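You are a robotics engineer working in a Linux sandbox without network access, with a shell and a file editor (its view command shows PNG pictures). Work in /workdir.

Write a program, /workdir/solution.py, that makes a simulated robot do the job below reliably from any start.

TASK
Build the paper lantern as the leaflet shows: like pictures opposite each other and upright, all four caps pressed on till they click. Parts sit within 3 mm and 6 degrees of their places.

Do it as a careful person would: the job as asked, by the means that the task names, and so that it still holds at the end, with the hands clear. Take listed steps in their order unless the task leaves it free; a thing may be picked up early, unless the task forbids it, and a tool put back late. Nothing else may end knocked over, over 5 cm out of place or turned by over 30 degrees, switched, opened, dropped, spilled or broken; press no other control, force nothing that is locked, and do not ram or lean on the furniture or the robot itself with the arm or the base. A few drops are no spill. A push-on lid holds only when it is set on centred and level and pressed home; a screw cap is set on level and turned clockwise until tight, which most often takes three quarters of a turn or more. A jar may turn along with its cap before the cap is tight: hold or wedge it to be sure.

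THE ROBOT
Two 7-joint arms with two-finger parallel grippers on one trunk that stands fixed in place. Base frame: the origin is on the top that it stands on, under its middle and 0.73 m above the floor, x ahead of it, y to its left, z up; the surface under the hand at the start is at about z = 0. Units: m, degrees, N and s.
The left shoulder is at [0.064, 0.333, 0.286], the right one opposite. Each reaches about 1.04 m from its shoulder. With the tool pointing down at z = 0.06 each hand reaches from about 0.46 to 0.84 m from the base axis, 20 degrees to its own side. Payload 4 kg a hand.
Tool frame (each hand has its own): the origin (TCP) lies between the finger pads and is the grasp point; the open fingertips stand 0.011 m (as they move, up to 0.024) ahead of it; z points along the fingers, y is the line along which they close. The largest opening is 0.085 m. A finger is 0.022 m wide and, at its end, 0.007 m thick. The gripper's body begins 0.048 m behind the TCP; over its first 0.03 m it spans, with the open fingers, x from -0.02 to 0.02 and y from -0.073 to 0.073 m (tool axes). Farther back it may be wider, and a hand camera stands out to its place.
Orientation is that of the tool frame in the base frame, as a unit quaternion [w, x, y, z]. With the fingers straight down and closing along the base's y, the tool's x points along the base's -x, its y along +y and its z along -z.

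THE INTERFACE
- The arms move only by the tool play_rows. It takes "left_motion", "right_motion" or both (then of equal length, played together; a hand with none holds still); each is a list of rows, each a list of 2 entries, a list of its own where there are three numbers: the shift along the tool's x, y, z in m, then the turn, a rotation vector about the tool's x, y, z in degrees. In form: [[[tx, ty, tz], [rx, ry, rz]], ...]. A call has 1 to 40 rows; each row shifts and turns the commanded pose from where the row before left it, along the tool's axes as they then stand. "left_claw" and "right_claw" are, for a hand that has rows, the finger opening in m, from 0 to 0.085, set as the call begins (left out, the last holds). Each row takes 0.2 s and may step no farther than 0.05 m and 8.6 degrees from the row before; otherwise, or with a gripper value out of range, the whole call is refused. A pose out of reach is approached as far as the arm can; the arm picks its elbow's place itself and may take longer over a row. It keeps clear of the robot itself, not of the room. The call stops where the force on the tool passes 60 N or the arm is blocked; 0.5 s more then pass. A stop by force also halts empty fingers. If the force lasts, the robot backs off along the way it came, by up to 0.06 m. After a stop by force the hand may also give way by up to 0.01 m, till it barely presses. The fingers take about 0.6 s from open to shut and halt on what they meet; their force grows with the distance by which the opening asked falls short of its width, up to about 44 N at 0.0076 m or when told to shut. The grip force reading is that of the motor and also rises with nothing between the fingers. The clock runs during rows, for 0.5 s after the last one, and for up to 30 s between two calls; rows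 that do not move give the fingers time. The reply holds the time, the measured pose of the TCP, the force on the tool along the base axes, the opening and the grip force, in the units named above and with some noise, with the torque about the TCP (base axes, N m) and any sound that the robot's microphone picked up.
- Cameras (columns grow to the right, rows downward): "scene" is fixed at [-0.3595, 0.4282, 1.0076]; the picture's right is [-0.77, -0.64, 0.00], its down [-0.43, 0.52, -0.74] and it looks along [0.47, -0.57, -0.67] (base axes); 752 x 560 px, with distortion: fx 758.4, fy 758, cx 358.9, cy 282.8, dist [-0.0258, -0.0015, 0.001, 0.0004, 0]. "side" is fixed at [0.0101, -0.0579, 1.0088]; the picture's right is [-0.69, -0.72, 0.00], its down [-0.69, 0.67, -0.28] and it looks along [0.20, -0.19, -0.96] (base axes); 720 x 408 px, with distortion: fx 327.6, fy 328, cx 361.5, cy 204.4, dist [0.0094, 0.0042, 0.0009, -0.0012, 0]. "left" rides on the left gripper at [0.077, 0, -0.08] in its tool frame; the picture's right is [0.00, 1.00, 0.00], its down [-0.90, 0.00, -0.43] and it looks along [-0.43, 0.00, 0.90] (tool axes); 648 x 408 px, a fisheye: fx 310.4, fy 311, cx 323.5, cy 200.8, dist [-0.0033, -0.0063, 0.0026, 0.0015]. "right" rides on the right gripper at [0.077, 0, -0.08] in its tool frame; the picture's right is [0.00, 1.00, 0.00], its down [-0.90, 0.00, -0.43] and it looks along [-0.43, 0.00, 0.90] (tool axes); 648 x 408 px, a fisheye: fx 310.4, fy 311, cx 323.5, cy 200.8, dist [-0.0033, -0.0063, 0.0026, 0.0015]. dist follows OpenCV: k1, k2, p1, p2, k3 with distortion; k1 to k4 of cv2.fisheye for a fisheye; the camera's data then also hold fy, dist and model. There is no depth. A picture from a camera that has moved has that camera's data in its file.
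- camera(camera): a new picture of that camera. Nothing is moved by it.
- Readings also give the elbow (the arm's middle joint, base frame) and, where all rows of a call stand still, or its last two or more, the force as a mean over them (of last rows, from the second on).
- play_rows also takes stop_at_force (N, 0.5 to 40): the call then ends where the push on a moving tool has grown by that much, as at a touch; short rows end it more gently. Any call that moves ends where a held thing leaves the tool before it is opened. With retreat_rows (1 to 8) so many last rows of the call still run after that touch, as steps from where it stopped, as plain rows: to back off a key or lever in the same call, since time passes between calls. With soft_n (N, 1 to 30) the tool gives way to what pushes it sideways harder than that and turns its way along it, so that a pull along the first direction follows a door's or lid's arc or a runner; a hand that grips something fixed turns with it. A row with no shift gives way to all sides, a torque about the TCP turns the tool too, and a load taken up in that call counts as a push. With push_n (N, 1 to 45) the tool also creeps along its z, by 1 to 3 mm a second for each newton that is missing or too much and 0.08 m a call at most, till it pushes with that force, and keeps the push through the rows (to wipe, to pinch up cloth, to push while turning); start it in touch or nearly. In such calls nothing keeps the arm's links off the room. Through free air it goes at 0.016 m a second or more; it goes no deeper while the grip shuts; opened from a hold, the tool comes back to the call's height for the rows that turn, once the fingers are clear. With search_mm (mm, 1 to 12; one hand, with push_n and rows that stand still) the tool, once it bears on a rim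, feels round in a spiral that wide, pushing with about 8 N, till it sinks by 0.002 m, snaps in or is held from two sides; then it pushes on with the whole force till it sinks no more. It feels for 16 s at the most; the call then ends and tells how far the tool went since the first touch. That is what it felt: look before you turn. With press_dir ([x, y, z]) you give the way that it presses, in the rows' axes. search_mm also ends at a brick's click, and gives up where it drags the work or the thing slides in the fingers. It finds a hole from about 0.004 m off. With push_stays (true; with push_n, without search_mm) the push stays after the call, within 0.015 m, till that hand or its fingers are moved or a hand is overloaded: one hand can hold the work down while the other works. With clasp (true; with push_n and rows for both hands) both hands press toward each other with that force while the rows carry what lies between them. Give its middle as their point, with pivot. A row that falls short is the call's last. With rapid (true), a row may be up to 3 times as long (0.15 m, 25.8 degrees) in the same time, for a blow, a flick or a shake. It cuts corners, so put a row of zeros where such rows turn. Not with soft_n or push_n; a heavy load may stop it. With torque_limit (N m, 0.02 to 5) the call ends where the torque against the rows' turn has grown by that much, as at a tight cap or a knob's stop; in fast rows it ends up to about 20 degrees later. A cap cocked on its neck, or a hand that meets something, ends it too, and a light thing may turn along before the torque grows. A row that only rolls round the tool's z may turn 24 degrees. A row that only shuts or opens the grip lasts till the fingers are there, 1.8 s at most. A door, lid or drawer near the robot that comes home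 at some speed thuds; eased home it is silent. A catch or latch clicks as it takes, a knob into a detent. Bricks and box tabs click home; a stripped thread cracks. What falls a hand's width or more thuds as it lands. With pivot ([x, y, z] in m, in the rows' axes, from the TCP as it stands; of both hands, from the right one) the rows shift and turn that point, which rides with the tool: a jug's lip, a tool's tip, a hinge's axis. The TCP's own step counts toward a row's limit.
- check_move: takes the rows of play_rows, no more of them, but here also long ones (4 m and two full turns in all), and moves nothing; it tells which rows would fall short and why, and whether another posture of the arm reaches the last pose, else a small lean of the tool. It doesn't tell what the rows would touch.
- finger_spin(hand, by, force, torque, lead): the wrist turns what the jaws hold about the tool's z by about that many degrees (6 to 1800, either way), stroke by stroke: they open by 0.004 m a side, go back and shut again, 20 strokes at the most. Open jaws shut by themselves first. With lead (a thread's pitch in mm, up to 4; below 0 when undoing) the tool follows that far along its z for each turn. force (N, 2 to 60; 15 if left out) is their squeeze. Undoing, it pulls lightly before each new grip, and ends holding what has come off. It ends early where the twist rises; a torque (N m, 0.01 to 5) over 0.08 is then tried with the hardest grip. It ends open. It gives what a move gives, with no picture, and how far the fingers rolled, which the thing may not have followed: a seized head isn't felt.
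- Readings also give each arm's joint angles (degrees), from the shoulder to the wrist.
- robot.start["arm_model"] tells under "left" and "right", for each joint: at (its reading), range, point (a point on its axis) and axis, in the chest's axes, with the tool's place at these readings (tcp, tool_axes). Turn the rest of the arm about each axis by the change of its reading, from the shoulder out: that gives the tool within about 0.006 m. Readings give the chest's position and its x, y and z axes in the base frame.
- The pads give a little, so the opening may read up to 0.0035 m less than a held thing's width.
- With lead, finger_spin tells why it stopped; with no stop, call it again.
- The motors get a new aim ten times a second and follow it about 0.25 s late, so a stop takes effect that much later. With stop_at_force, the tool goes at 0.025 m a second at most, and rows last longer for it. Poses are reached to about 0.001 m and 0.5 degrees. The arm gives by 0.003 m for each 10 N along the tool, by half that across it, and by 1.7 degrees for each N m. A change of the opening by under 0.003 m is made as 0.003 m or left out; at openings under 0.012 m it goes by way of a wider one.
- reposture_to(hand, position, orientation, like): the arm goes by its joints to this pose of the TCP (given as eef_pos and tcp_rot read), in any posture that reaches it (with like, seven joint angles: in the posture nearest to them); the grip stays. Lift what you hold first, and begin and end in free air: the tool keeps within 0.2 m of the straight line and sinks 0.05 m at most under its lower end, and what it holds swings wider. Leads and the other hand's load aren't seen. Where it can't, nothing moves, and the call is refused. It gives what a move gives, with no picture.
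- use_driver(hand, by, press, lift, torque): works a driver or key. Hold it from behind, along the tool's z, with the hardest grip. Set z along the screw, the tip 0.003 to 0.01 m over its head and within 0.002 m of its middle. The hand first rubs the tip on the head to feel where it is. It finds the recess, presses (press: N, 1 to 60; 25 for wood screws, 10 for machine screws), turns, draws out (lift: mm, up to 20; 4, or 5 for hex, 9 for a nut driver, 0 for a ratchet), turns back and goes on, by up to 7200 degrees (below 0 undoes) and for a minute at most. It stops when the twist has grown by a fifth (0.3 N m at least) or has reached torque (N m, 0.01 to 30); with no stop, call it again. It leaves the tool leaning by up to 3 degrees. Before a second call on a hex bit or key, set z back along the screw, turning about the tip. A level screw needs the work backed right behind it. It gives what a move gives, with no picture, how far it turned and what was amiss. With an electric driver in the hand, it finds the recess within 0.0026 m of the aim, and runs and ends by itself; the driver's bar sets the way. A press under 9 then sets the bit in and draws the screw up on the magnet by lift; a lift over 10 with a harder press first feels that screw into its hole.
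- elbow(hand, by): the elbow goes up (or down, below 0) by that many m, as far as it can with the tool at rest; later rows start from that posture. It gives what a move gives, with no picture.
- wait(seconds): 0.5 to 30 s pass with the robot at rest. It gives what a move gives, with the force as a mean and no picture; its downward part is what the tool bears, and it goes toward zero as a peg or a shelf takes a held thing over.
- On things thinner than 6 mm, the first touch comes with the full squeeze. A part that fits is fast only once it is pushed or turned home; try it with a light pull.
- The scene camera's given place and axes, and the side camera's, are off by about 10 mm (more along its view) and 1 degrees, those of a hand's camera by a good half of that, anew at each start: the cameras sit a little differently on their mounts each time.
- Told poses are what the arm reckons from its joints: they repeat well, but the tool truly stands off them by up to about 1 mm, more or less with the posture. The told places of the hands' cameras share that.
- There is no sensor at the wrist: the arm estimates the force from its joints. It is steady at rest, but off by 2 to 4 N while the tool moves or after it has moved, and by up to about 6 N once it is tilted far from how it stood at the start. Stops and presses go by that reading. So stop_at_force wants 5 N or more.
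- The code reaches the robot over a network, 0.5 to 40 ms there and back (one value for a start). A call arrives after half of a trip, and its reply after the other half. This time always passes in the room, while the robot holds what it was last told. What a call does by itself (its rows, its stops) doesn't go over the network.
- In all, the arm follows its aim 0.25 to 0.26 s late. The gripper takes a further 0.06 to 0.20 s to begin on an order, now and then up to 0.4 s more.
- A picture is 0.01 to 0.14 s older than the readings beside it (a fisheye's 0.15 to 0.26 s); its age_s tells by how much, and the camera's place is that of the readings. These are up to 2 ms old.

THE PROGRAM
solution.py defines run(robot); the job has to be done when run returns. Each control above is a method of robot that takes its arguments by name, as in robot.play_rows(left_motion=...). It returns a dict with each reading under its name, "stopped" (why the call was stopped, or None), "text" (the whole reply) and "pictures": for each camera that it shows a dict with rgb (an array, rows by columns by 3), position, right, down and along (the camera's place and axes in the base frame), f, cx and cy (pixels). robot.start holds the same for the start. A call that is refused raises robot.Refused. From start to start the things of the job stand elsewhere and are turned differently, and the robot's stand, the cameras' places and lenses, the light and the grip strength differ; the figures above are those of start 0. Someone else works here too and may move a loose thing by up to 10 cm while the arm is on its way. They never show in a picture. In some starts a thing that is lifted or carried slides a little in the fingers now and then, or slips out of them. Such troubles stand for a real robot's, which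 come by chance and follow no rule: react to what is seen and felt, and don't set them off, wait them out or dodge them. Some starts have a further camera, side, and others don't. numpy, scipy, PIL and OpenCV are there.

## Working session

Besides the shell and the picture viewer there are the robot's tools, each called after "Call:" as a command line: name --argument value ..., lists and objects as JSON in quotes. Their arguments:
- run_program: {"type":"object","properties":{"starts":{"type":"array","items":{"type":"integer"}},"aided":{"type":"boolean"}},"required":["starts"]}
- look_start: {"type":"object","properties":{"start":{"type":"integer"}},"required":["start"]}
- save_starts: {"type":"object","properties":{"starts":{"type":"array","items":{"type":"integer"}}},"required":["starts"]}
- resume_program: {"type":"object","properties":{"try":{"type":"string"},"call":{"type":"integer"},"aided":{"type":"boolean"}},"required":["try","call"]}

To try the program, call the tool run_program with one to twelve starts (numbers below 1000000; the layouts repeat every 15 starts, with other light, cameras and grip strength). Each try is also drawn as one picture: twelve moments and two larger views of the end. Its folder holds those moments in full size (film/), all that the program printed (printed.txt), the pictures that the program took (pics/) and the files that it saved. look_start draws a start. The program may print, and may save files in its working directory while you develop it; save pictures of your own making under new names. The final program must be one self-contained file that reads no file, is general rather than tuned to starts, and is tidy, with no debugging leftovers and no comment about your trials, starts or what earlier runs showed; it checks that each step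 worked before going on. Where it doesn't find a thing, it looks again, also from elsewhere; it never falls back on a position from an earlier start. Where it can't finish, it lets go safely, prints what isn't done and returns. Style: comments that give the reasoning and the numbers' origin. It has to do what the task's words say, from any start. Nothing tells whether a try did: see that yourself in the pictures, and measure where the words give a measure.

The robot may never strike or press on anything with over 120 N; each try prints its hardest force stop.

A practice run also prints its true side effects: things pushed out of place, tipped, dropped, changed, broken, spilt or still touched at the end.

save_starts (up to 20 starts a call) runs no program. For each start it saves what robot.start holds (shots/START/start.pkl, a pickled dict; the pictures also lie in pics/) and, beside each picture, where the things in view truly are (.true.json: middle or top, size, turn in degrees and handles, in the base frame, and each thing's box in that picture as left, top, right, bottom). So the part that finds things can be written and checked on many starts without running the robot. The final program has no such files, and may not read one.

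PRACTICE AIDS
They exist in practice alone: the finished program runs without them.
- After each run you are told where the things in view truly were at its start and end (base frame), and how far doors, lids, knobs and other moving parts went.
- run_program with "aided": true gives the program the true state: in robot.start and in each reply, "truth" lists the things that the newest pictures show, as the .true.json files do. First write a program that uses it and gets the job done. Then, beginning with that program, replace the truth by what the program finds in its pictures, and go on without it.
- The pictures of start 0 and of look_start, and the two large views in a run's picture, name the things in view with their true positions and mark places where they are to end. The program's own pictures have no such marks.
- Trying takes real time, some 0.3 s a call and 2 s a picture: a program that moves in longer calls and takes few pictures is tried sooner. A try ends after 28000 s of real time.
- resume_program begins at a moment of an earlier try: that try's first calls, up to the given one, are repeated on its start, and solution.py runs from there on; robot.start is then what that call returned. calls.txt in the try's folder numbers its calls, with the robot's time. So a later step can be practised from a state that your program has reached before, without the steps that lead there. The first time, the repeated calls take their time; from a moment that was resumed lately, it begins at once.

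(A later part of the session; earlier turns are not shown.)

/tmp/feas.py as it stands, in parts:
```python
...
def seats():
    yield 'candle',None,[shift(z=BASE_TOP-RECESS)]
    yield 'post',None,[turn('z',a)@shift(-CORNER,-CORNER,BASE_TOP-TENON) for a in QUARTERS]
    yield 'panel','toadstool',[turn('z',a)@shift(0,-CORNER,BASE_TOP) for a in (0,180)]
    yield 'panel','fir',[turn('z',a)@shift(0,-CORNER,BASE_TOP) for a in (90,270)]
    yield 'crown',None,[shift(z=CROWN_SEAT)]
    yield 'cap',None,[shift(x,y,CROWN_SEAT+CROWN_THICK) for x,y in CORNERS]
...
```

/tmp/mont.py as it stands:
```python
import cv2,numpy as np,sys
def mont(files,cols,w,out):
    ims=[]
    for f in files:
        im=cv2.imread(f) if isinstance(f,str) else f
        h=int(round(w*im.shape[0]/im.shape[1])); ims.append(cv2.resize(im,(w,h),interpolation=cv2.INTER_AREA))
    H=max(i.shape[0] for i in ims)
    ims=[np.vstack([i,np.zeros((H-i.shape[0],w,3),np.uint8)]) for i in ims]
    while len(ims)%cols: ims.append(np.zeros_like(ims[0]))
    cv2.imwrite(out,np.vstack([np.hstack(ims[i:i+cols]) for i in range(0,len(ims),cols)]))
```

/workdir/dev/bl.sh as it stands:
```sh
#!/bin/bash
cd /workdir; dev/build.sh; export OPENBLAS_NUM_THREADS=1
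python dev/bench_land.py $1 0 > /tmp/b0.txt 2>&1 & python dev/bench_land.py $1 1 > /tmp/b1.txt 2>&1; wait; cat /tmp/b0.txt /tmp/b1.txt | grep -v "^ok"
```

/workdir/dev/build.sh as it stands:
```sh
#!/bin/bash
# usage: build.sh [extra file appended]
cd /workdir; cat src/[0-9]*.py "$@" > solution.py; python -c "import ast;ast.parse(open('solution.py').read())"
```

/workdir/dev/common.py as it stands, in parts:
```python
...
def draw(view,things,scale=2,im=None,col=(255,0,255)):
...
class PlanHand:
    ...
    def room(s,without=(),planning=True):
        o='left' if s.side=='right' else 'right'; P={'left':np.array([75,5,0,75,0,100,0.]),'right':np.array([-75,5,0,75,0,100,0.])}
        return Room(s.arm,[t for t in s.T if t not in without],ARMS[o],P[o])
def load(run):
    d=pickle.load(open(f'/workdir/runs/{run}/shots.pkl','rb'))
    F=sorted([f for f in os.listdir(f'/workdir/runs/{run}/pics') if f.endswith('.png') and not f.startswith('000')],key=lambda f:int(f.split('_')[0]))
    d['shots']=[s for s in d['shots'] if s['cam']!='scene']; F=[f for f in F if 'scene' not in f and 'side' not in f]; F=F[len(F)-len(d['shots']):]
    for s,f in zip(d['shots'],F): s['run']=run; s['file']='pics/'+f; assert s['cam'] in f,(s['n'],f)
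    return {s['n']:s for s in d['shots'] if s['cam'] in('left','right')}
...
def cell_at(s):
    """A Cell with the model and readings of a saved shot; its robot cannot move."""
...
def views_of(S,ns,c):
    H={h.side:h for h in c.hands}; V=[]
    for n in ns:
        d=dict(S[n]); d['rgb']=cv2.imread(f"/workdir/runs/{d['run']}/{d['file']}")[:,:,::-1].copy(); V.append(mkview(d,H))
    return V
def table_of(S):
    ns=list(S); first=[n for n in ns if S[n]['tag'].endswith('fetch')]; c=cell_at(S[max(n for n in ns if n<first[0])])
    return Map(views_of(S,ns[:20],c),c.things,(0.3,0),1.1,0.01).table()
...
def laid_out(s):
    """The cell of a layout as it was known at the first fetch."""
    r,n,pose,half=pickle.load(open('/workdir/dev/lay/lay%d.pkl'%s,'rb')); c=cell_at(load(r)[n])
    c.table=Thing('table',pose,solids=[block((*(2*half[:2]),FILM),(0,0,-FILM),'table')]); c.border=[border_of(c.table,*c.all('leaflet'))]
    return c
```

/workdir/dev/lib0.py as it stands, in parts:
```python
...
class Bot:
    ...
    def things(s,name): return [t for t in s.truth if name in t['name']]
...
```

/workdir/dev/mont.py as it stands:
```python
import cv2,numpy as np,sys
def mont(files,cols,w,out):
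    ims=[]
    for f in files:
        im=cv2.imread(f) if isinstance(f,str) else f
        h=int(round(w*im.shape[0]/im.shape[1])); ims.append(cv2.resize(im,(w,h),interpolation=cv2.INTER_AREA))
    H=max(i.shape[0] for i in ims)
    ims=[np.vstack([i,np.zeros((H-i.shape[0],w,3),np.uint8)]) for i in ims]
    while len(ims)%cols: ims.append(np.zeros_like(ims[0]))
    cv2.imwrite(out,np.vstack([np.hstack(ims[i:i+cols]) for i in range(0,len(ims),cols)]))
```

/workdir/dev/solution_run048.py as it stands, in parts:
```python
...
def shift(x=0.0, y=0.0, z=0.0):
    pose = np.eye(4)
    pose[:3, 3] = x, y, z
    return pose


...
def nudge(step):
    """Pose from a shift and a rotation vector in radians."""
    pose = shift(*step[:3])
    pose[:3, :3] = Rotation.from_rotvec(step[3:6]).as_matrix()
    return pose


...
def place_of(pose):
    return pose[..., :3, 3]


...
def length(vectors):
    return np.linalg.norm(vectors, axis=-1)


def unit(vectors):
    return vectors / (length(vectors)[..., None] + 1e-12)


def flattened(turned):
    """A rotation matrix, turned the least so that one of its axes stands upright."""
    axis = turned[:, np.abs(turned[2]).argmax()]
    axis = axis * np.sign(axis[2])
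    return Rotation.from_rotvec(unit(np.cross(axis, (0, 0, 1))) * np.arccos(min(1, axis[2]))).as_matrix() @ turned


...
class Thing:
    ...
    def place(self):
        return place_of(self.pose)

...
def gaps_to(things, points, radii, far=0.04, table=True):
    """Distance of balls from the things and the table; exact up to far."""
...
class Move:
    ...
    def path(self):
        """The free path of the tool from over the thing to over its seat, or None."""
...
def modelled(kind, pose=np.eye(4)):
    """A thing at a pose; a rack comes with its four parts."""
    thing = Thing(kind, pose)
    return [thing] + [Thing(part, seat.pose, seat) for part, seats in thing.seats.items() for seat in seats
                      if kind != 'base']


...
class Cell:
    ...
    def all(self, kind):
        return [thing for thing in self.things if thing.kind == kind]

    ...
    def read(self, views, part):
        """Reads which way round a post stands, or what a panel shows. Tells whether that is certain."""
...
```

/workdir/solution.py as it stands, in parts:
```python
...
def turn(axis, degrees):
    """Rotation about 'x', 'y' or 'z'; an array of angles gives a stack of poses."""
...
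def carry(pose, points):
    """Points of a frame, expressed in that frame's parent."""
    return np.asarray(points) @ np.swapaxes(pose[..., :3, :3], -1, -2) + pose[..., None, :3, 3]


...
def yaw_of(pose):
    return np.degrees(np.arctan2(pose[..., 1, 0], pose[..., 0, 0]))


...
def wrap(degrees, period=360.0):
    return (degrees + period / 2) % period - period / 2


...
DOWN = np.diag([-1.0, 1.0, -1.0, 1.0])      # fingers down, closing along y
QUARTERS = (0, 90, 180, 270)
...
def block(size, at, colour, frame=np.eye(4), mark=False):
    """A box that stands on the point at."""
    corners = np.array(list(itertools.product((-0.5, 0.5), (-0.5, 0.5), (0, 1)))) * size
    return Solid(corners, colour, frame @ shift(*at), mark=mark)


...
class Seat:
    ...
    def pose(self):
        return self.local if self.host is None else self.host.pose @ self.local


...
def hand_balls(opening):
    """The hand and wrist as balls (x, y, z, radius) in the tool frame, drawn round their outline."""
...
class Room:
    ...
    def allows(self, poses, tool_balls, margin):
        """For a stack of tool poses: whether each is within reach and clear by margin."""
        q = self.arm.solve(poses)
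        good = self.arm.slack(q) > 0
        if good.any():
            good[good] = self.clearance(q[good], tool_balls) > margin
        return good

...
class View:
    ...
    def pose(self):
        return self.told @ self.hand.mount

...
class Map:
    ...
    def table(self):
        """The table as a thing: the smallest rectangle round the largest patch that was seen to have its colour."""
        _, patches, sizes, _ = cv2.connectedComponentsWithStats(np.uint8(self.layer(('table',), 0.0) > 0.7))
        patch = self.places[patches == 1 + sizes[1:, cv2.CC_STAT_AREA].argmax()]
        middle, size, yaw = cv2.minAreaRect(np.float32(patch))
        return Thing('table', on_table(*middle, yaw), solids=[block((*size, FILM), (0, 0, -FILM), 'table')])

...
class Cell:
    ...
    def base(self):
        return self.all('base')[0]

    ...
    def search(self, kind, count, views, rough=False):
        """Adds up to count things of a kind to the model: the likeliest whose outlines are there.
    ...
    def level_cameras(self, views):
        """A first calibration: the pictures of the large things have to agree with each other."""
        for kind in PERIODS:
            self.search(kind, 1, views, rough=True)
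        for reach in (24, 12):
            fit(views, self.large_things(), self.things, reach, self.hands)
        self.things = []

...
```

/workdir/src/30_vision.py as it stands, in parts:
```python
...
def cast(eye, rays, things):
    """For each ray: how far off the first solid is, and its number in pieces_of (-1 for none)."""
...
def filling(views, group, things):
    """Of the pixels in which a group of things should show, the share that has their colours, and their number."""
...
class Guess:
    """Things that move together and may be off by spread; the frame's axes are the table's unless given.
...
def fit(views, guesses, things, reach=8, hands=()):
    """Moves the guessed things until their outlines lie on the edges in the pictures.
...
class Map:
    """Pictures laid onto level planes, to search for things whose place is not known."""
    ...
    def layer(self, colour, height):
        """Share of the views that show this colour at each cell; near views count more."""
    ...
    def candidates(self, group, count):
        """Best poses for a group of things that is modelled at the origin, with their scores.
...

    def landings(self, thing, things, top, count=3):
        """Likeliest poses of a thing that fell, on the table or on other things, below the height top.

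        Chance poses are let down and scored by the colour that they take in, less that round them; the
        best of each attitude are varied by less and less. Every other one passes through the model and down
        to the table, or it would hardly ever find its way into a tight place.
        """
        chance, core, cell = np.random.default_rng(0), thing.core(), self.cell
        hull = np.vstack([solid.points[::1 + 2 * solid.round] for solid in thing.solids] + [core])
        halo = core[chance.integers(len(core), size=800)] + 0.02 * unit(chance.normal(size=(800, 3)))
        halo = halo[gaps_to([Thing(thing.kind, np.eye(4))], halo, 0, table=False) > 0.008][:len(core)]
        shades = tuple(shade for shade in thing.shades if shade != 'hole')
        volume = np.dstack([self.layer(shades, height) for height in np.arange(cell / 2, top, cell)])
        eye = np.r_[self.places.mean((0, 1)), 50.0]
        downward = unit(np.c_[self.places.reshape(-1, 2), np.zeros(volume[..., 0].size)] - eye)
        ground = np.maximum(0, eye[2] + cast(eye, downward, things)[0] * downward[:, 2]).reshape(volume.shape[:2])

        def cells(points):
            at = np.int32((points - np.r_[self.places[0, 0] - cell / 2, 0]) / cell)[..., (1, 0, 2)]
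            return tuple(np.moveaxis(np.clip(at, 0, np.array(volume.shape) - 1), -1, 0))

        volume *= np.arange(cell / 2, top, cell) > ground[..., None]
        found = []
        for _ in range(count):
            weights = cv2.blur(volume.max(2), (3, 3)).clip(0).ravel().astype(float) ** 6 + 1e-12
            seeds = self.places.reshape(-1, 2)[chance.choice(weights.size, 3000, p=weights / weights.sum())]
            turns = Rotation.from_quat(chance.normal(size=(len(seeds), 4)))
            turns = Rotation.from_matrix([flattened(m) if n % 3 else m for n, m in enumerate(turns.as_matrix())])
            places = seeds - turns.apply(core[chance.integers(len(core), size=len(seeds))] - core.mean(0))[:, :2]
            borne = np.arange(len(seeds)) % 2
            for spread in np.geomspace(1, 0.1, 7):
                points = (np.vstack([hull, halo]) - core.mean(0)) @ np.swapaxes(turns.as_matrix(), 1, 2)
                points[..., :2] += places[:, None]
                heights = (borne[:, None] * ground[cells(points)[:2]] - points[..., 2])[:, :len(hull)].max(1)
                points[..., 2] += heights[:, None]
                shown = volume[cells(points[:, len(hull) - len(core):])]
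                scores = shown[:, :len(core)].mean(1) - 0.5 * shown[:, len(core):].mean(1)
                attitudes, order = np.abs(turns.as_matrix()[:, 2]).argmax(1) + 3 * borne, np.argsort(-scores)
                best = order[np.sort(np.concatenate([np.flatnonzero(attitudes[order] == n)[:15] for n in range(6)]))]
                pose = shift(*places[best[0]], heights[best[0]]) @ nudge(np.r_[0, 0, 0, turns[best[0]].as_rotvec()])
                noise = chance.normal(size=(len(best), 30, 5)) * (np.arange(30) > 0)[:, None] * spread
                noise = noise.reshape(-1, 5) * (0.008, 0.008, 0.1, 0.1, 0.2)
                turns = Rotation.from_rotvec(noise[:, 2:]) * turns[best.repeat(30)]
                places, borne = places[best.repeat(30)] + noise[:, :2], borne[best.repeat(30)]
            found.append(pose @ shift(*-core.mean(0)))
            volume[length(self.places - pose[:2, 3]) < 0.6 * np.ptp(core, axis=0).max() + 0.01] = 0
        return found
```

View /tmp/a.png

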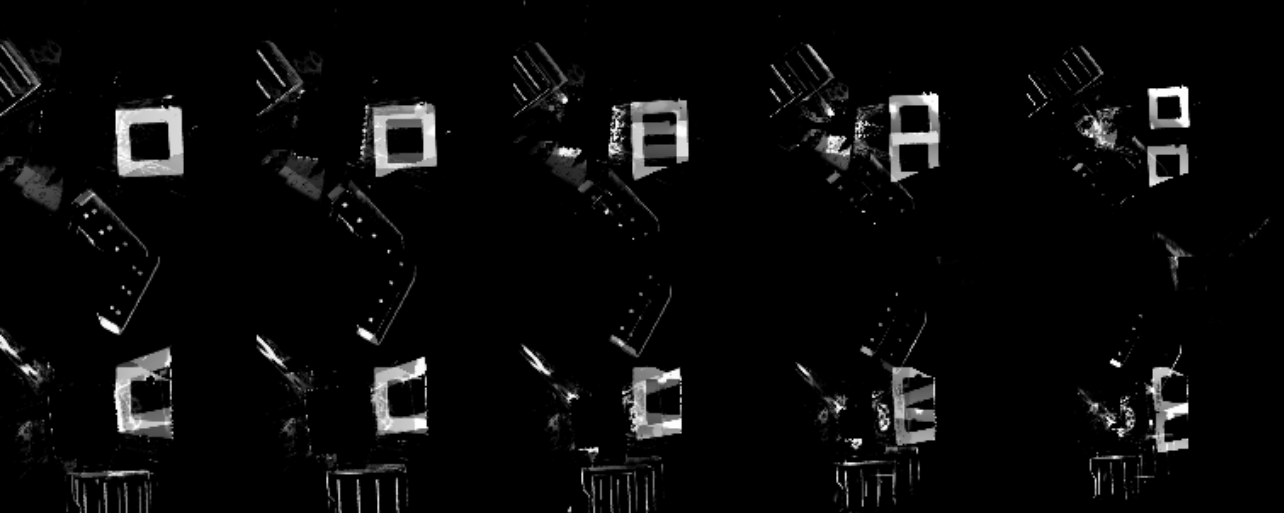

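```bash
cd /workdir && python - <<'E'
import sys; sys.path.insert(0,'dev'); from ed import *
s=open(V).read(); a=s.index("    def landings(self"); 
s=s[:a]+'''    def landings(self, thing, things, top, count=3):
        """Likeliest poses of a thing that fell, on the table or on other things, below the height top.

        Chance poses are let down and scored by the colour that they take in, less that round them.
        Every other one passes through the model to the table, or it would hardly find a tight place.
        The best of each attitude are varied by less and less; colour alone can't tell which is right.
        """
        chance, core, cell = np.random.default_rng(0), thing.core(), self.cell
        hull = np.vstack([solid.points[::1 + 2 * solid.round] for solid in thing.solids] + [core])
        halo = core[chance.integers(len(core), size=800)] + 0.02 * unit(chance.normal(size=(800, 3)))
        halo = halo[gaps_to([Thing(thing.kind, np.eye(4))], halo, 0, table=False) > 0.008][:len(core)]
        shades = tuple(shade for shade in thing.shades if shade != 'hole')
        volume = np.dstack([self.layer(shades, height) for height in np.arange(cell / 2, top, cell)])
        eye = np.r_[self.places.mean((0, 1)), 50.0]
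        downward = unit(np.c_[self.places.reshape(-1, 2), np.zeros(volume[..., 0].size)] - eye)
        ground = np.maximum(0, eye[2] + cast(eye, downward, things)[0] * downward[:, 2]).reshape(volume.shape[:2])

        def cells(points):
            at = np.int32((points - np.r_[self.places[0, 0] - cell / 2, 0]) / cell)[..., (1, 0, 2)]
            return tuple(np.moveaxis(np.clip(at, 0, np.array(volume.shape) - 1), -1, 0))

        def rate(turns, places, borne):
            points = (np.vstack([hull, halo]) - core.mean(0)) @ np.swapaxes(turns.as_matrix(), 1, 2)
            points[..., :2] += places[:, None]
            heights = (borne[:, None] * ground[cells(points)[:2]] - points[..., 2])[:, :len(hull)].max(1)
            points[..., 2] += heights[:, None]
            shown = volume[cells(points[:, len(hull) - len(core):])]
            return heights, shown[:, :len(core)].mean(1) - 0.5 * shown[:, len(core):].mean(1)

        volume *= np.arange(cell / 2, top, cell) > ground[..., None]
        found = []
        for _ in range(count):
            weights = cv2.blur(volume.max(2), (3, 3)).clip(0).ravel().astype(float) ** 6 + 1e-12
            seeds = self.places.reshape(-1, 2)[chance.choice(weights.size, 3000, p=weights / weights.sum())]
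            turns = Rotation.from_quat(chance.normal(size=(len(seeds), 4)))
            turns = Rotation.from_matrix([flattened(m) if n % 3 else m for n, m in enumerate(turns.as_matrix())])
            places = seeds - turns.apply(core[chance.integers(len(core), size=len(seeds))] - core.mean(0))[:, :2]
            borne, best = np.arange(len(seeds)) % 2, None
            for spread in (0, *np.geomspace(1, 0.15, 6)):
                if spread:
                    parents = np.concatenate(best).repeat(30)
                    noise = chance.normal(size=(len(parents), 5)) * (0.008, 0.008, 0.1, 0.1, 0.2) * spread
                    noise[::30] = 0
                    turns = Rotation.from_rotvec(noise[:, 2:]) * turns[parents]
                    places, borne = places[parents] + noise[:, :2], borne[parents]
                heights, scores = rate(turns, places, borne)
                order = np.argsort(-scores)
                attitudes = (np.abs(turns.as_matrix()[:, 2]).argmax(1) + 3 * borne)[order]
                best = [order[attitudes == attitude][:15] for attitude in dict.fromkeys(attitudes)]
            middles = []
            for n, *_ in best:
                middle = np.r_[places[n], heights[n]]
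                if scores[n] >= 0.7 * scores.max() and all(length(middle - other) > 0.015 for other in middles):
                    middles.append(middle)
                    found.append(nudge(np.r_[middle, turns[n].as_rotvec()]) @ shift(*-core.mean(0)))
            volume[length(self.places - places[order[0]]) < 0.6 * np.ptp(core, axis=0).max() + 0.01] = 0
        return found


'''
open(V,'w').write(s)
E
time dev/bl.sh crown,panel,post,candle
```

```text
BAD 022_start49 331 post [0.124, -0.308, 0.01] 90 [25.  8. 15. 23.] 9s
BAD 030_start62 589 crown [0.527, 0.263, 0.006] 180 [92. 96. 92.  3.] 10s
BAD 039_start2018 262 post [0.187, -0.317, 0.01] 90 [16.  4. 17.  3.] 10s
BAD 049_start1009 703 crown [0.259, -0.219, 0.027] 164 [76.  2.  7.  3.] 10s
64 of 72
BAD 022_start50 293 post [0.357, 0.422, 0.022] 102 [ 3. 17. 20.  9.] 12s
70 of 72Traceback (most recent call last):
  File "<stdin>", line 2, in <module>
FileNotFoundError: [Errno 2] No such file or directory: '30_vision.py'

real	3m2.950s
user	5m51.224s
sys	0m10.188s
```

```bash
cd /workdir && cat dev/ed.py; python - <<'E'
import sys; sys.path.insert(0,'dev'); from ed import *
V='src/30_vision.py'
s=open(V).read(); a=s.index("    def landings(self"); 
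s=s[:a]+'''    def landings(self, thing, things, top, count=3):
        """Likeliest poses of a thing that fell, on the table or on other things, below the height top.

        Chance poses are let down and scored by the colour that they take in, less that round them.
        Every other one passes through the model to the table, or it would hardly find a tight place.
        The best of each attitude are varied by less and less; colour alone can't tell which is right.
        """
        chance, core, cell = np.random.default_rng(0), thing.core(), self.cell
        hull = np.vstack([solid.points[::1 + 2 * solid.round] for solid in thing.solids] + [core])
        halo = core[chance.integers(len(core), size=800)] + 0.02 * unit(chance.normal(size=(800, 3)))
        halo = halo[gaps_to([Thing(thing.kind, np.eye(4))], halo, 0, table=False) > 0.008][:len(core)]
        shades = tuple(shade for shade in thing.shades if shade != 'hole')
        volume = np.dstack([self.layer(shades, height) for height in np.arange(cell / 2, top, cell)])
        eye = np.r_[self.places.mean((0, 1)), 50.0]
        downward = unit(np.c_[self.places.reshape(-1, 2), np.zeros(volume[..., 0].size)] - eye)
        ground = np.maximum(0, eye[2] + cast(eye, downward, things)[0] * downward[:, 2]).reshape(volume.shape[:2])

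        def cells(points):
            at = np.int32((points - np.r_[self.places[0, 0] - cell / 2, 0]) / cell)[..., (1, 0, 2)]
            return tuple(np.moveaxis(np.clip(at, 0, np.array(volume.shape) - 1), -1, 0))

        def rate(turns, places, borne):
            points = (np.vstack([hull, halo]) - core.mean(0)) @ np.swapaxes(turns.as_matrix(), 1, 2)
            points[..., :2] += places[:, None]
            heights = (borne[:, None] * ground[cells(points)[:2]] - points[..., 2])[:, :len(hull)].max(1)
            points[..., 2] += heights[:, None]
            shown = volume[cells(points[:, len(hull) - len(core):])]
            return heights, shown[:, :len(core)].mean(1) - 0.5 * shown[:, len(core):].mean(1)

        volume *= np.arange(cell / 2, top, cell) > ground[..., None]
        found = []
        for _ in range(count):
            weights = cv2.blur(volume.max(2), (3, 3)).clip(0).ravel().astype(float) ** 6 + 1e-12
            seeds = self.places.reshape(-1, 2)[chance.choice(weights.size, 3000, p=weights / weights.sum())]
            turns = Rotation.from_quat(chance.normal(size=(len(seeds), 4)))
            turns = Rotation.from_matrix([flattened(m) if n % 3 else m for n, m in enumerate(turns.as_matrix())])
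            places = seeds - turns.apply(core[chance.integers(len(core), size=len(seeds))] - core.mean(0))[:, :2]
            borne, best = np.arange(len(seeds)) % 2, None
            for spread in (0, *np.geomspace(1, 0.15, 6)):
                if spread:
                    parents = np.concatenate(best).repeat(30)
                    noise = chance.normal(size=(len(parents), 5)) * (0.008, 0.008, 0.1, 0.1, 0.2) * spread
                    noise[::30] = 0
                    turns = Rotation.from_rotvec(noise[:, 2:]) * turns[parents]
                    places, borne = places[parents] + noise[:, :2], borne[parents]
                heights, scores = rate(turns, places, borne)
                order = np.argsort(-scores)
                attitudes = (np.abs(turns.as_matrix()[:, 2]).argmax(1) + 3 * borne)[order]
                best = [order[attitudes == attitude][:15] for attitude in dict.fromkeys(attitudes)]
            middles = []
            for n, *_ in best:
                middle = np.r_[places[n], heights[n]]
                if scores[n] >= 0.7 * scores.max() and all(length(middle - other) > 0.015 for other in middles):
                    middles.append(middle)
                    found.append(nudge(np.r_[middle, turns[n].as_rotvec()]) @ shift(*-core.mean(0)))
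            volume[length(self.places - places[order[0]]) < 0.6 * np.ptp(core, axis=0).max() + 0.01] = 0
        return found


'''
open(V,'w').write(s)
E
time dev/bl.sh crown,panel,post,candle
```

```text
def sub(path, old, new, count=1):
    path='/workdir/src/'+path if not path.startswith(('/','dev')) else path
    s=open(path).read()
    assert s.count(old)>=1,(path,old[:70])
    open(path,'w').write(s.replace(old,new,count))
def between(path,a,b,new):
    path='/workdir/src/'+path if not path.startswith(('/','dev')) else path
    s=open(path).read(); i=s.index(a); j=s.index(b,i) if b else len(s)
    open(path,'w').write(s[:i]+new+s[j:])
T,A,V,P,H,C,J='10_things.py 20_arms.py 30_vision.py 40_plans.py 50_hands.py 60_cell.py 70_job.py'.split()
BAD 022_start49 331 post [0.124, -0.308, 0.01] 90 [25. 10. 20.  8.] 9s
BAD 049_start1009 703 crown [0.259, -0.219, 0.027] 164 [17.  2.  4.  5.] 12s
69 of 72
72 of 72
real	3m18.632s
user	6m4.854s
sys	0m24.966s
```

```bash
cd /workdir && dev/build.sh && cat > /tmp/a.py <<'E'
import sys; sys.path.insert(0,'dev')
from common import *
import solution
K=300
def px(p): p=np.asarray(p); return np.int32(np.stack([240-p[...,1]*K,300-p[...,0]*K],-1))
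tiles=[]
g0=solution.gaps_to
for s in range(15):
    c=laid_out(s); im=np.full((420,480,3),255,np.uint8)
    T=[t for t in c.things if t.kind not in('post','candle')]
    for seat in c.base.seats['post']: T.append(Thing('post',seat.pose,seat))
    c.things=T
    for t in [c.table]+T:
        for so in t.solids:
            cv2.polylines(im,[cv2.convexHull(px(carry(t.pose,so.points)))],True,(0,0,0) if t.kind!='panel' else (0,160,0))
    for h in c.hands: cv2.circle(im,tuple(px(h.arm.foot).tolist()),int(0.048*K),(128,128,128),-1)
    cv2.circle(im,tuple(px((0,0)).tolist()),int(0.055*K),(128,128,128),-1)
    half=c.table.solids[0].half; front=yaw_of(c.all('leaflet')[0].pose)-90-yaw_of(c.table.pose)
    slab=Thing('slab',c.table.pose,solids=[block((2*half[0],2*half[1],0.7),(0,0,-0.7),'table')])
    solution.gaps_to=lambda things,p,r,far=0.04,table=True: g0(things,p,r,far,False)
    c.border=[slab]
    for n,yaw in enumerate(QUARTERS):
        for a in np.arange(-half[1-n%2]+0.06,half[1-n%2]-0.06,0.04):
            # panel flat, top pointing out
            P=c.table.pose@turn('z',yaw)@shift(half[n%2]+0.04-0.13,a,0.0027)@turn('z',-90)@turn('x',-90)
            tools=np.array([P@shift(0,0,0.115)@turn('z',y)@DOWN@turn('y',l) for y in(0,180) for l in range(-60,61,15)])
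            ways=np.stack([tools,tools@shift(z=-0.05),shift(z=0.08)@tools],1)
            ok=[h.room(planning=True).allows(ways,hand_balls(0.027),0.003).all(1).sum() for h in c.hands]
            if sum(ok): cv2.circle(im,tuple(px(carry(P,[(0,0,0.09)])[0]).tolist()),2+min(4,sum(ok)//2),(0,0,255) if abs(wrap(yaw-front))<45 else (0,170,255),-1)
    solution.gaps_to=g0
    cv2.putText(im,str(s),(5,20),0,0.7,(0,0,0),2); tiles.append(im)
cv2.imwrite('/tmp/a.png',np.vstack([np.hstack((tiles+[tiles[0]*0])[i:i+4]) for i in range(0,16,4)]))
E
OPENBLAS_NUM_THREADS=1 python /tmp/a.py
```

```text
Traceback (most recent call last):
  File "/tmp/a.py", line 9, in <module>
    c=laid_out(s); im=np.full((420,480,3),255,np.uint8)
  File "/workdir/dev/common.py", line 131, in laid_out
    r,n,pose,half=pickle.load(open('/workdir/dev/lay/lay%d.pkl'%s,'rb')); c=cell_at(load(r)[n])
                              ~~~~^^^^^^^^^^^^^^^^^^^^^^^^^^^^^^^^^^^^^
FileNotFoundError: [Errno 2] No such file or directory: '/workdir/dev/lay/lay13.pkl'
```

View /tmp/a.png

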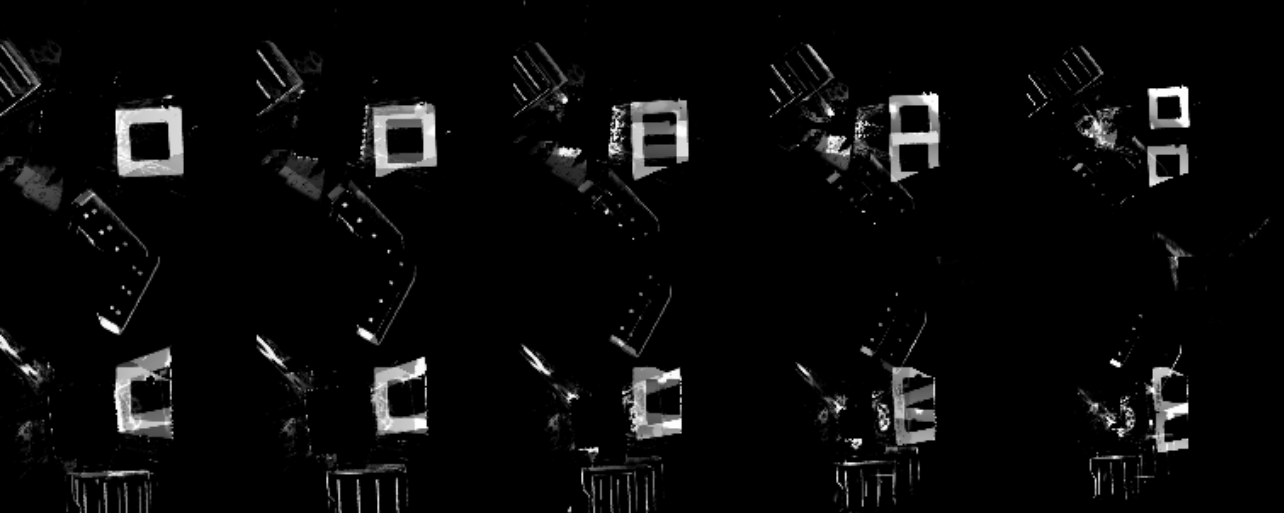

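```bash
cd /workdir && ls dev/lay && cat > /tmp/b.py <<'E'
import sys; sys.path.insert(0,'dev')
from common import *
for s,r in ((13,'039_start2008'),(14,'039_start2009')):
    if os.path.exists('dev/lay/lay%d.pkl'%s): continue
    S=load(r); n=[n for n in S if S[n]['tag'].endswith('fetch')][0]; t=table_of(S)
    pickle.dump((r,n,t.pose,t.solids[0].half),open('dev/lay/lay%d.pkl'%s,'wb'))
E
export OPENBLAS_NUM_THREADS=1; python /tmp/b.py; python /tmp/a.py
```

```text
lay0.pkl
lay1.pkl
lay10.pkl
lay11.pkl
lay12.pkl
lay14.pkl
lay2.pkl
lay3.pkl
lay4.pkl
lay5.pkl
lay6.pkl
lay7.pkl
lay8.pkl
lay9.pkl
```

View /tmp/a.png

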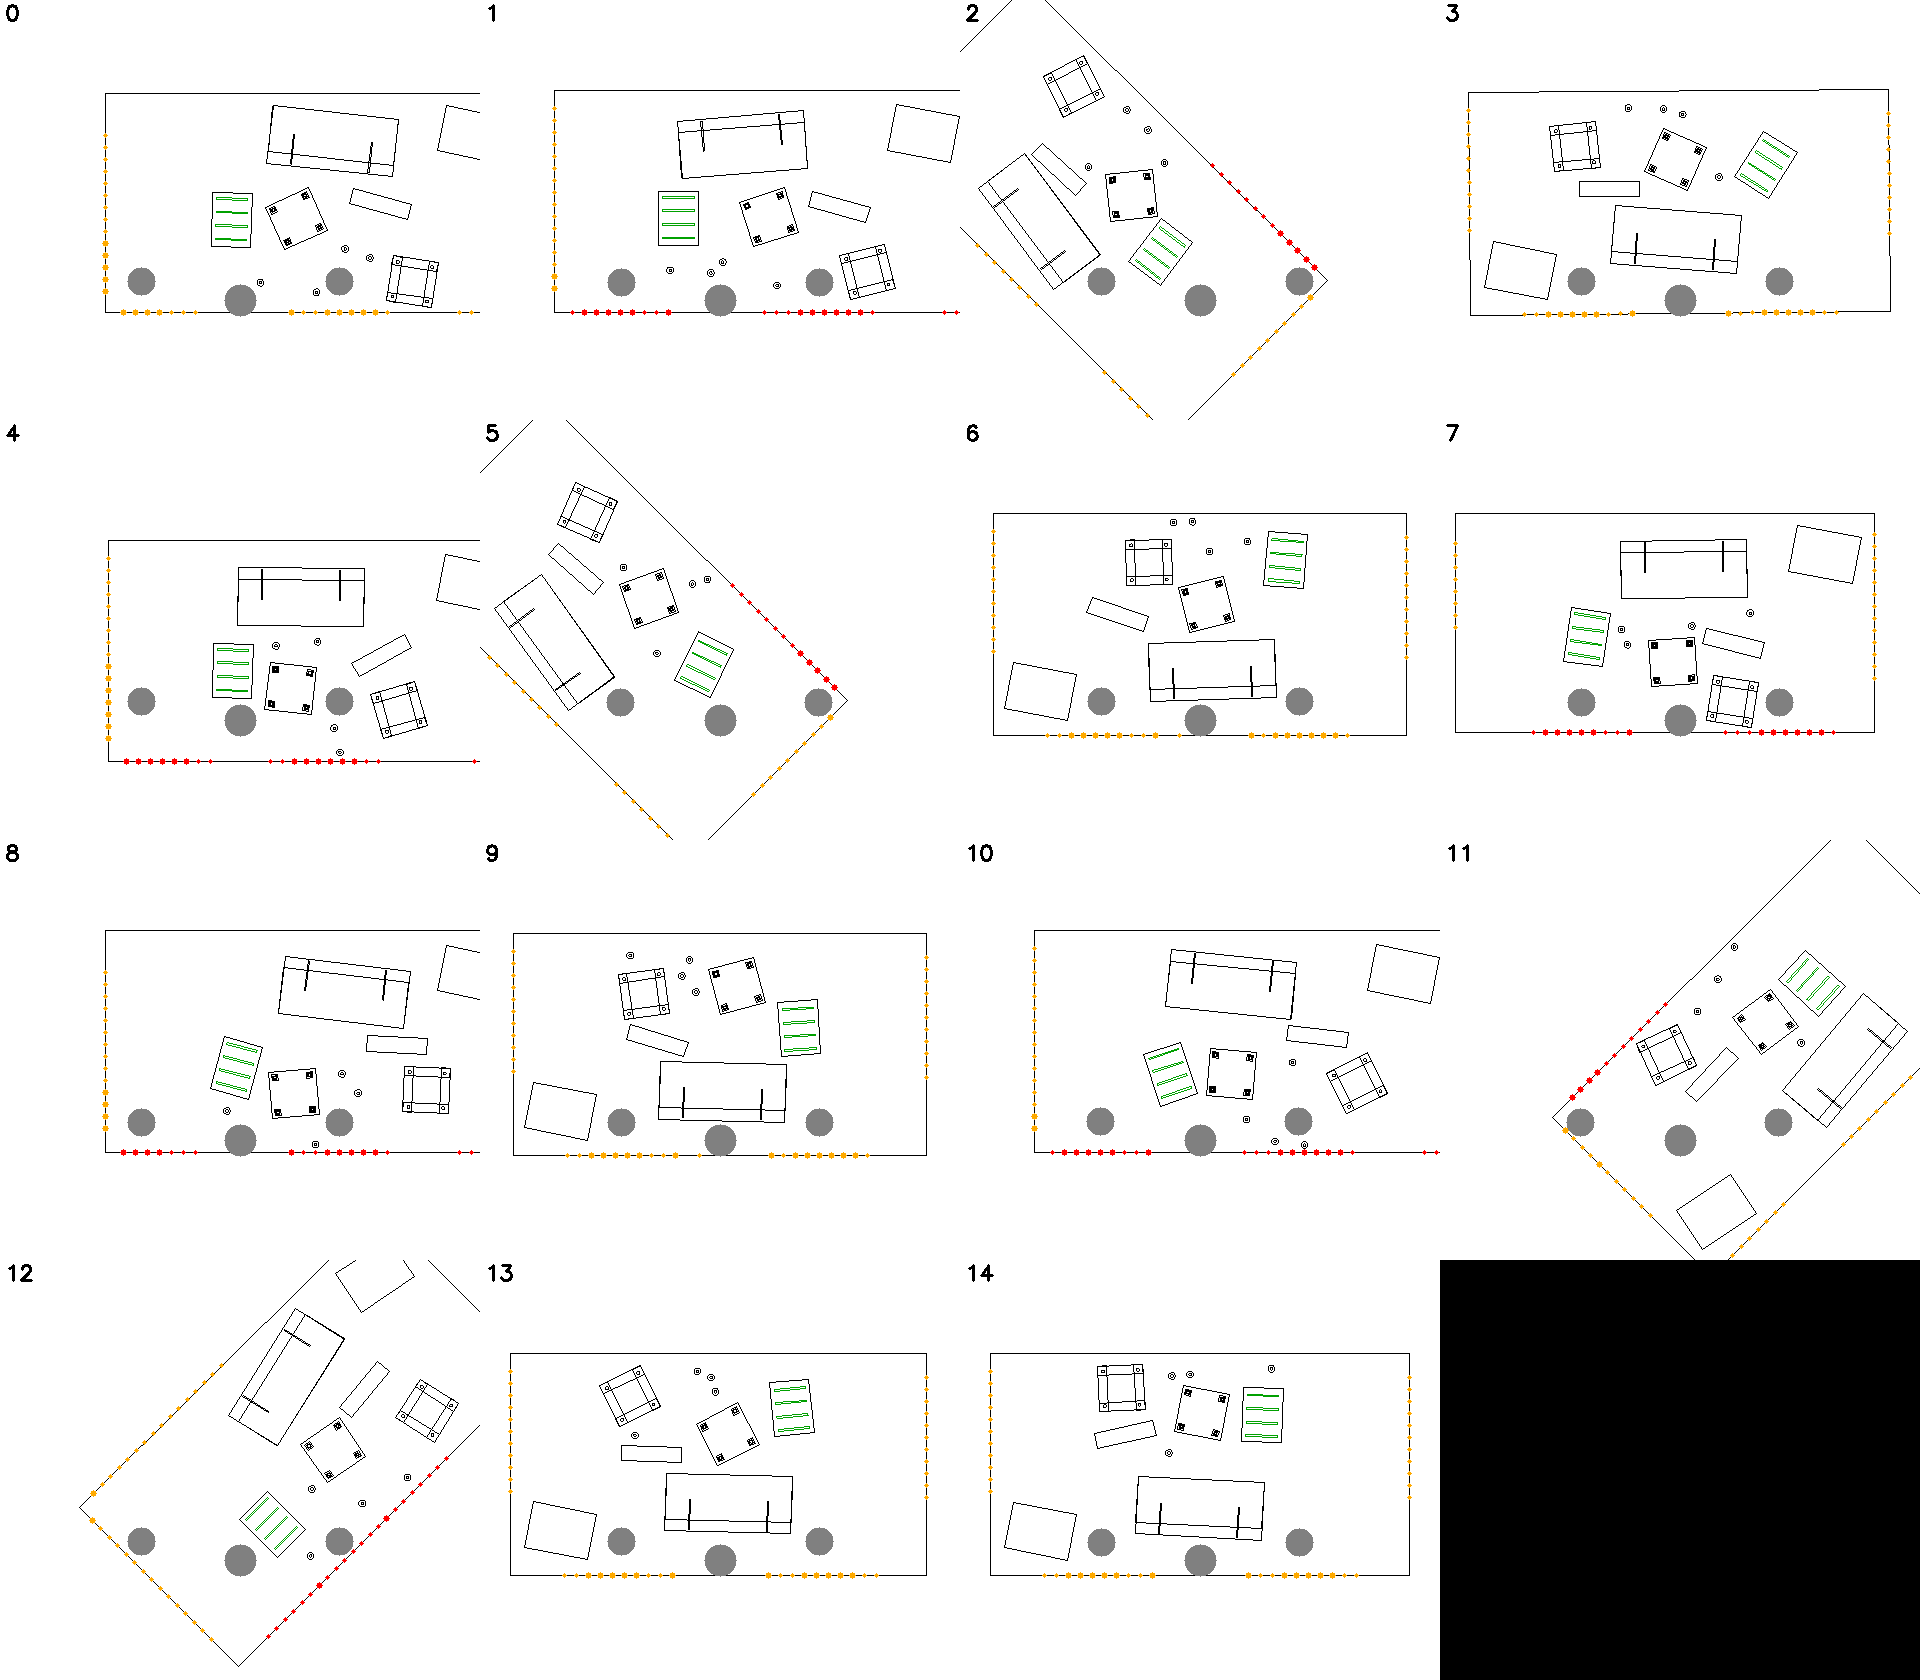

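```bash
cd /workdir && cat > /tmp/b.py <<'E'
import sys; sys.path.insert(0,'dev')
from common import *
print(pickle.load(open('dev/lay/lay0.pkl','rb'))[:2])
for d in sorted(glob.glob('runs/0[2-9]*/shots.pkl')):
    S=pickle.load(open(d,'rb'))['shots']
    tr=[x for s in S for x in s['truth'] or [] if 'leaflet' in x['name']]
    L=[t for t in S[-1]['things'] if t[0]=='leaflet'] if S else []
    if tr and L:
        t=Thing(*L[0][:2]); e=wrap(yaw_of(t.pose)-tr[0]['yaw']); dd=length((t.middle-tr[0]['centre'])[:2])
        if abs(e)>2 or dd>0.008: print(d.split('/')[1],int(d.split('start')[1].split('/')[0])%15,'%.0f %.0f'%(e,dd*1e3))
E
export OPENBLAS_NUM_THREADS=1; python /tmp/b.py; ls runs/0[2-9]*/shots.pkl | wc -l
```

```text
('030_start60', 131)
021_start30 0 180 3
022_start45 0 -180 91
023_start45 0 -180 4
026_start60 0 180 3
029_start1005 0 180 3
030_start60 0 180 3
034_start0 0 180 4
039_start2010 0 -180 3
87
```

```bash
cd /workdir && cat > /tmp/b.py <<'E'
import sys; sys.path.insert(0,'dev')
from common import *
S=load('039_start2010'); ns=list(S); first=[n for n in ns if S[n]['tag'].endswith('fetch')][0]
c=cell_at(S[first]); V=views_of(S,ns[:8],c); L=c.all('leaflet')[0]
print([x for s in S.values() for x in s['truth'] or [] if 'leaflet' in x['name']][0], L.middle, yaw_of(L.pose))
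F=Thing('leaflet',L.pose@turn('z',180))
ims=[draw(v,[F],1,draw(v,[L],1),(0,255,0)) for v in V]
cv2.imwrite('/tmp/a.png',np.vstack([np.hstack(ims[i:i+2]) for i in range(0,8,2)]))
for t in (L,F):
    T=[x for x in c.things if x is not L]+[t]; g=fit(V,[Guess([t])],T,10); print(g.points,g.share,filling(V,[t],T),t.middle,yaw_of(t.pose))
T=[x for x in c.things if x is not L]
for p,s in Map(V,[],(0.3,0),0.9,0.012).candidates(modelled('leaflet'),3): print(place_of(p),yaw_of(p),s)
E
export OPENBLAS_NUM_THREADS=1; python /tmp/b.py
```

```text
{'name': 'paper lantern leaflet', 'centre': [0.526, -0.309, 0.133], 'size': [0.42, 0.193, 0.265], 'yaw': -96.0, 'tilt': 0, 'foot_top_z': [0.0, 0.265]} [ 0.529 -0.31   0.132] 84.0024725606634
702 0.6068376068376068 (np.float32(0.87671244), np.float32(78834.945)) [ 0.526 -0.31   0.132] 84.03681635259389
681 0.9838472834067548 (np.float32(0.88375217), np.float32(108979.14)) [ 0.526 -0.309  0.132] -95.98853180792844
[ 0.528 -0.312  0.   ] -98.98589332929171 0.6661628817908329
[ 0.504 -0.216  0.   ] 76.39437268410975 0.5891239879754487
[ 0.528 -0.12   0.   ] 82.76057040778556 0.5397467393162181
```

View /tmp/a.png

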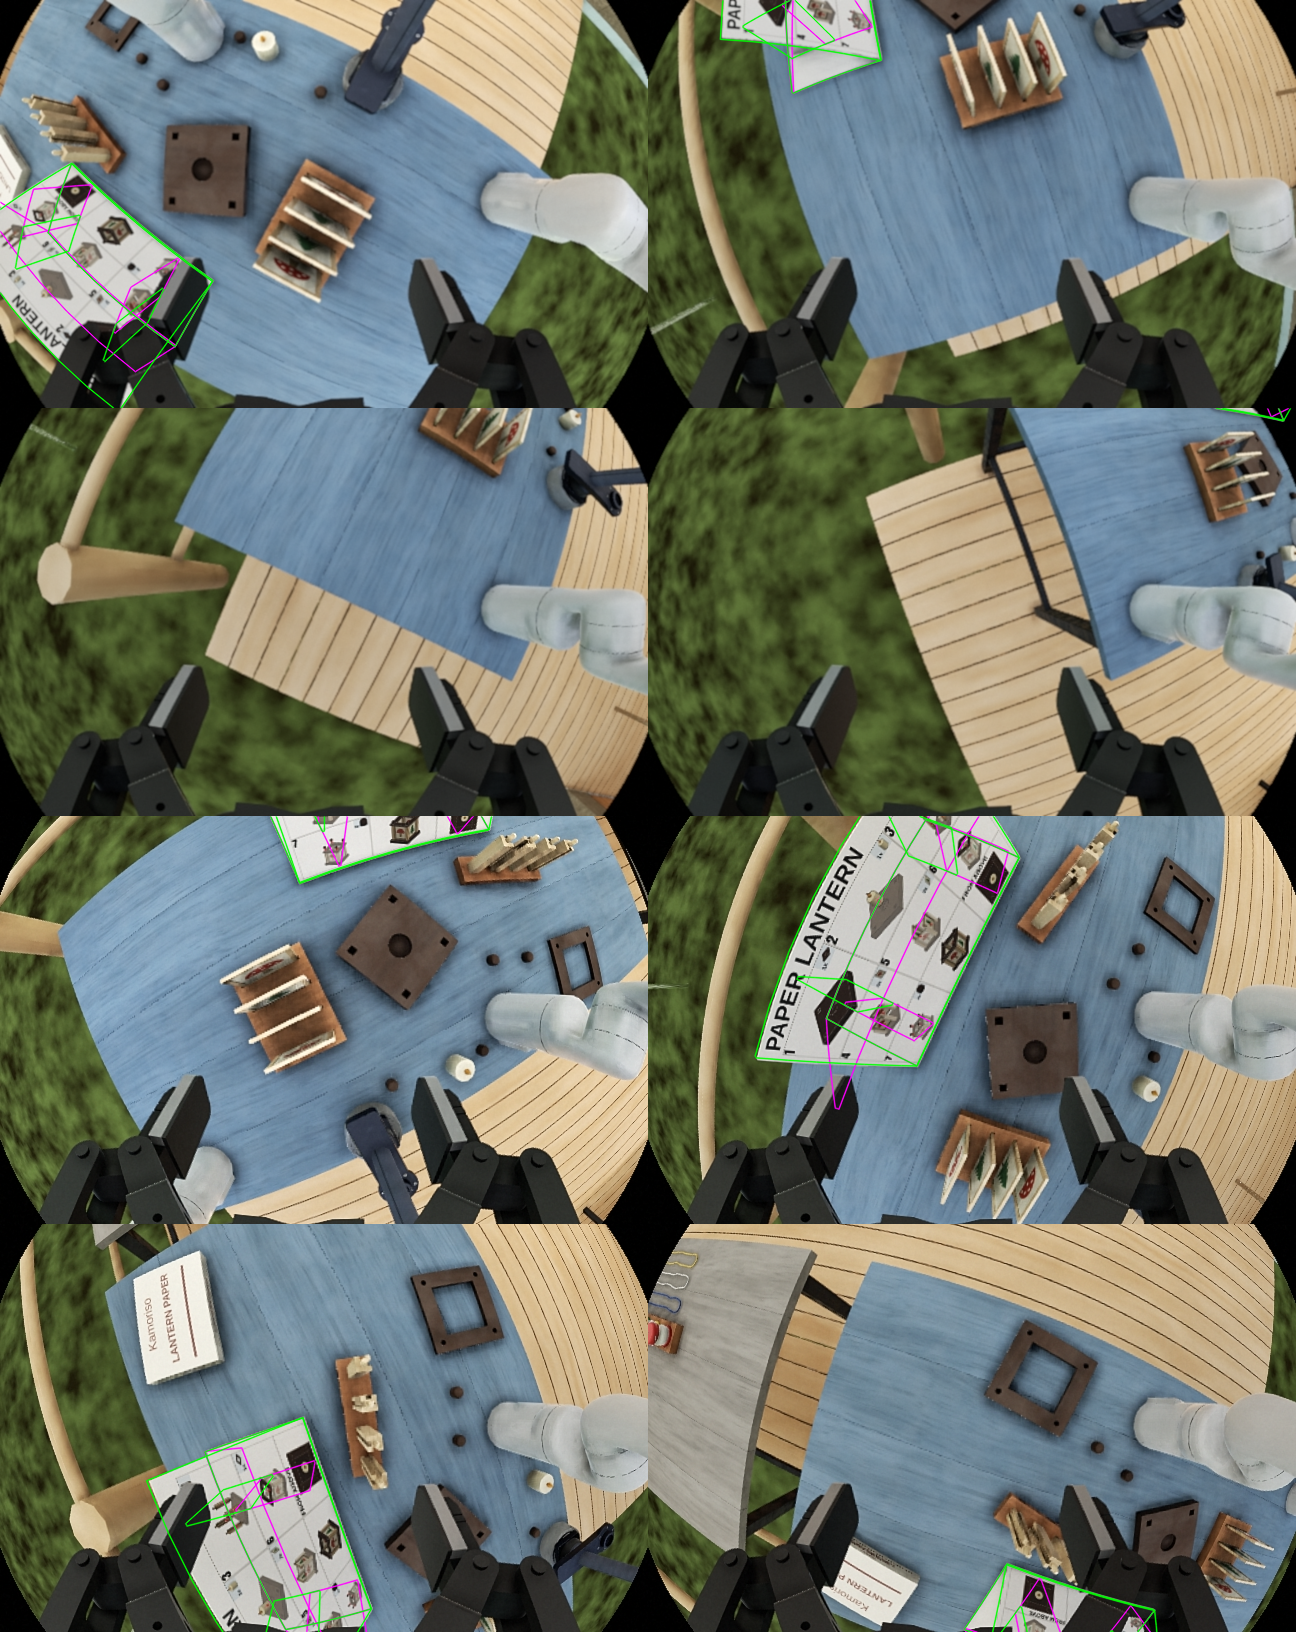

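```bash
cd /workdir && cat > /tmp/b.py <<'E'
import sys; sys.path.insert(0,'dev')
from common import *
import solution
S=load(sys.argv[1]); ns=list(S)
c=cell_at(S[ns[0]]); c.things=[]
for h in c.hands: h.mount=np.eye(4); h.doubt=0.008
V=[v for v in views_of(S,ns[:8],c) if v.useful]
bf=solution.best_fit
def spy(views,group,things,ways,*a,**k):
    r=bf(views,group,things,ways,*a,**k)
    if group[0].kind=='leaflet': print('  fit',place_of(ways[0][0]),yaw_of(ways[0][0]),'->',group[0].place,yaw_of(group[0].pose),r)
    return r
solution.best_fit=spy
c.search('leaflet',1,V,rough=True); print('rough',c.things[0].place,yaw_of(c.things[0].pose)); c.things=[]
c.level_cameras(V)
for p,s in Map(V,[],(0.3,0),0.9,0.012).candidates(modelled('leaflet'),3): print(place_of(p),yaw_of(p),s)
c.search('leaflet',1,V); print(c.things[0].place,yaw_of(c.things[0].pose))
E
export OPENBLAS_NUM_THREADS=1; python /tmp/b.py 039_start2010;  python /tmp/b.py 034_start0
```

```text
rough [ 0.516 -0.312  0.   ] 92.3098669932993
[ 0.504 -0.312  0.   ] 92.3098669932993 0.6493671071091819
[ 0.504 -0.204  0.   ] 76.39437268410975 0.5859960155680934
[ 0.528 -0.108  0.   ] 82.76057040778556 0.5273661827448483
  fit [ 0.504 -0.312  0.   ] 92.3098669932993 -> [ 0.525 -0.309  0.   ] 83.98650478075682 0.5603624293212551
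  fit [ 0.504 -0.204  0.   ] 76.39437268410975 -> [ 0.504 -0.199  0.   ] 77.77010025233551 0.030904522148142016
  fit [ 0.528 -0.108  0.   ] 82.76057040778556 -> [ 0.527 -0.097  0.   ] 81.71710060425787 0.019411511064981887
[ 0.525 -0.309  0.   ] 83.98650478075682
rough [ 0.528 -0.312  0.   ] -98.98589332929171
[ 0.504 -0.312  0.   ] 92.3098669932993 0.6496534996853655
[ 0.504 -0.204  0.   ] 79.57747154594766 0.5865272418780494
[ 0.516 -0.096  0.   ] 82.76057040778556 0.5222050868843011
  fit [ 0.504 -0.312  0.   ] 92.3098669932993 -> [ 0.526 -0.31  -0.   ] 83.92188672926488 0.5502432847661631
  fit [ 0.504 -0.204  0.   ] 79.57747154594766 -> [ 0.501 -0.195  0.   ] 79.69878978844923 0.03687704179989601
  fit [ 0.516 -0.096  0.   ] 82.76057040778556 -> [ 0.519 -0.096  0.   ] 81.42473075038664 0.021044558991583823
[ 0.526 -0.31  -0.   ] 83.92188672926488
```

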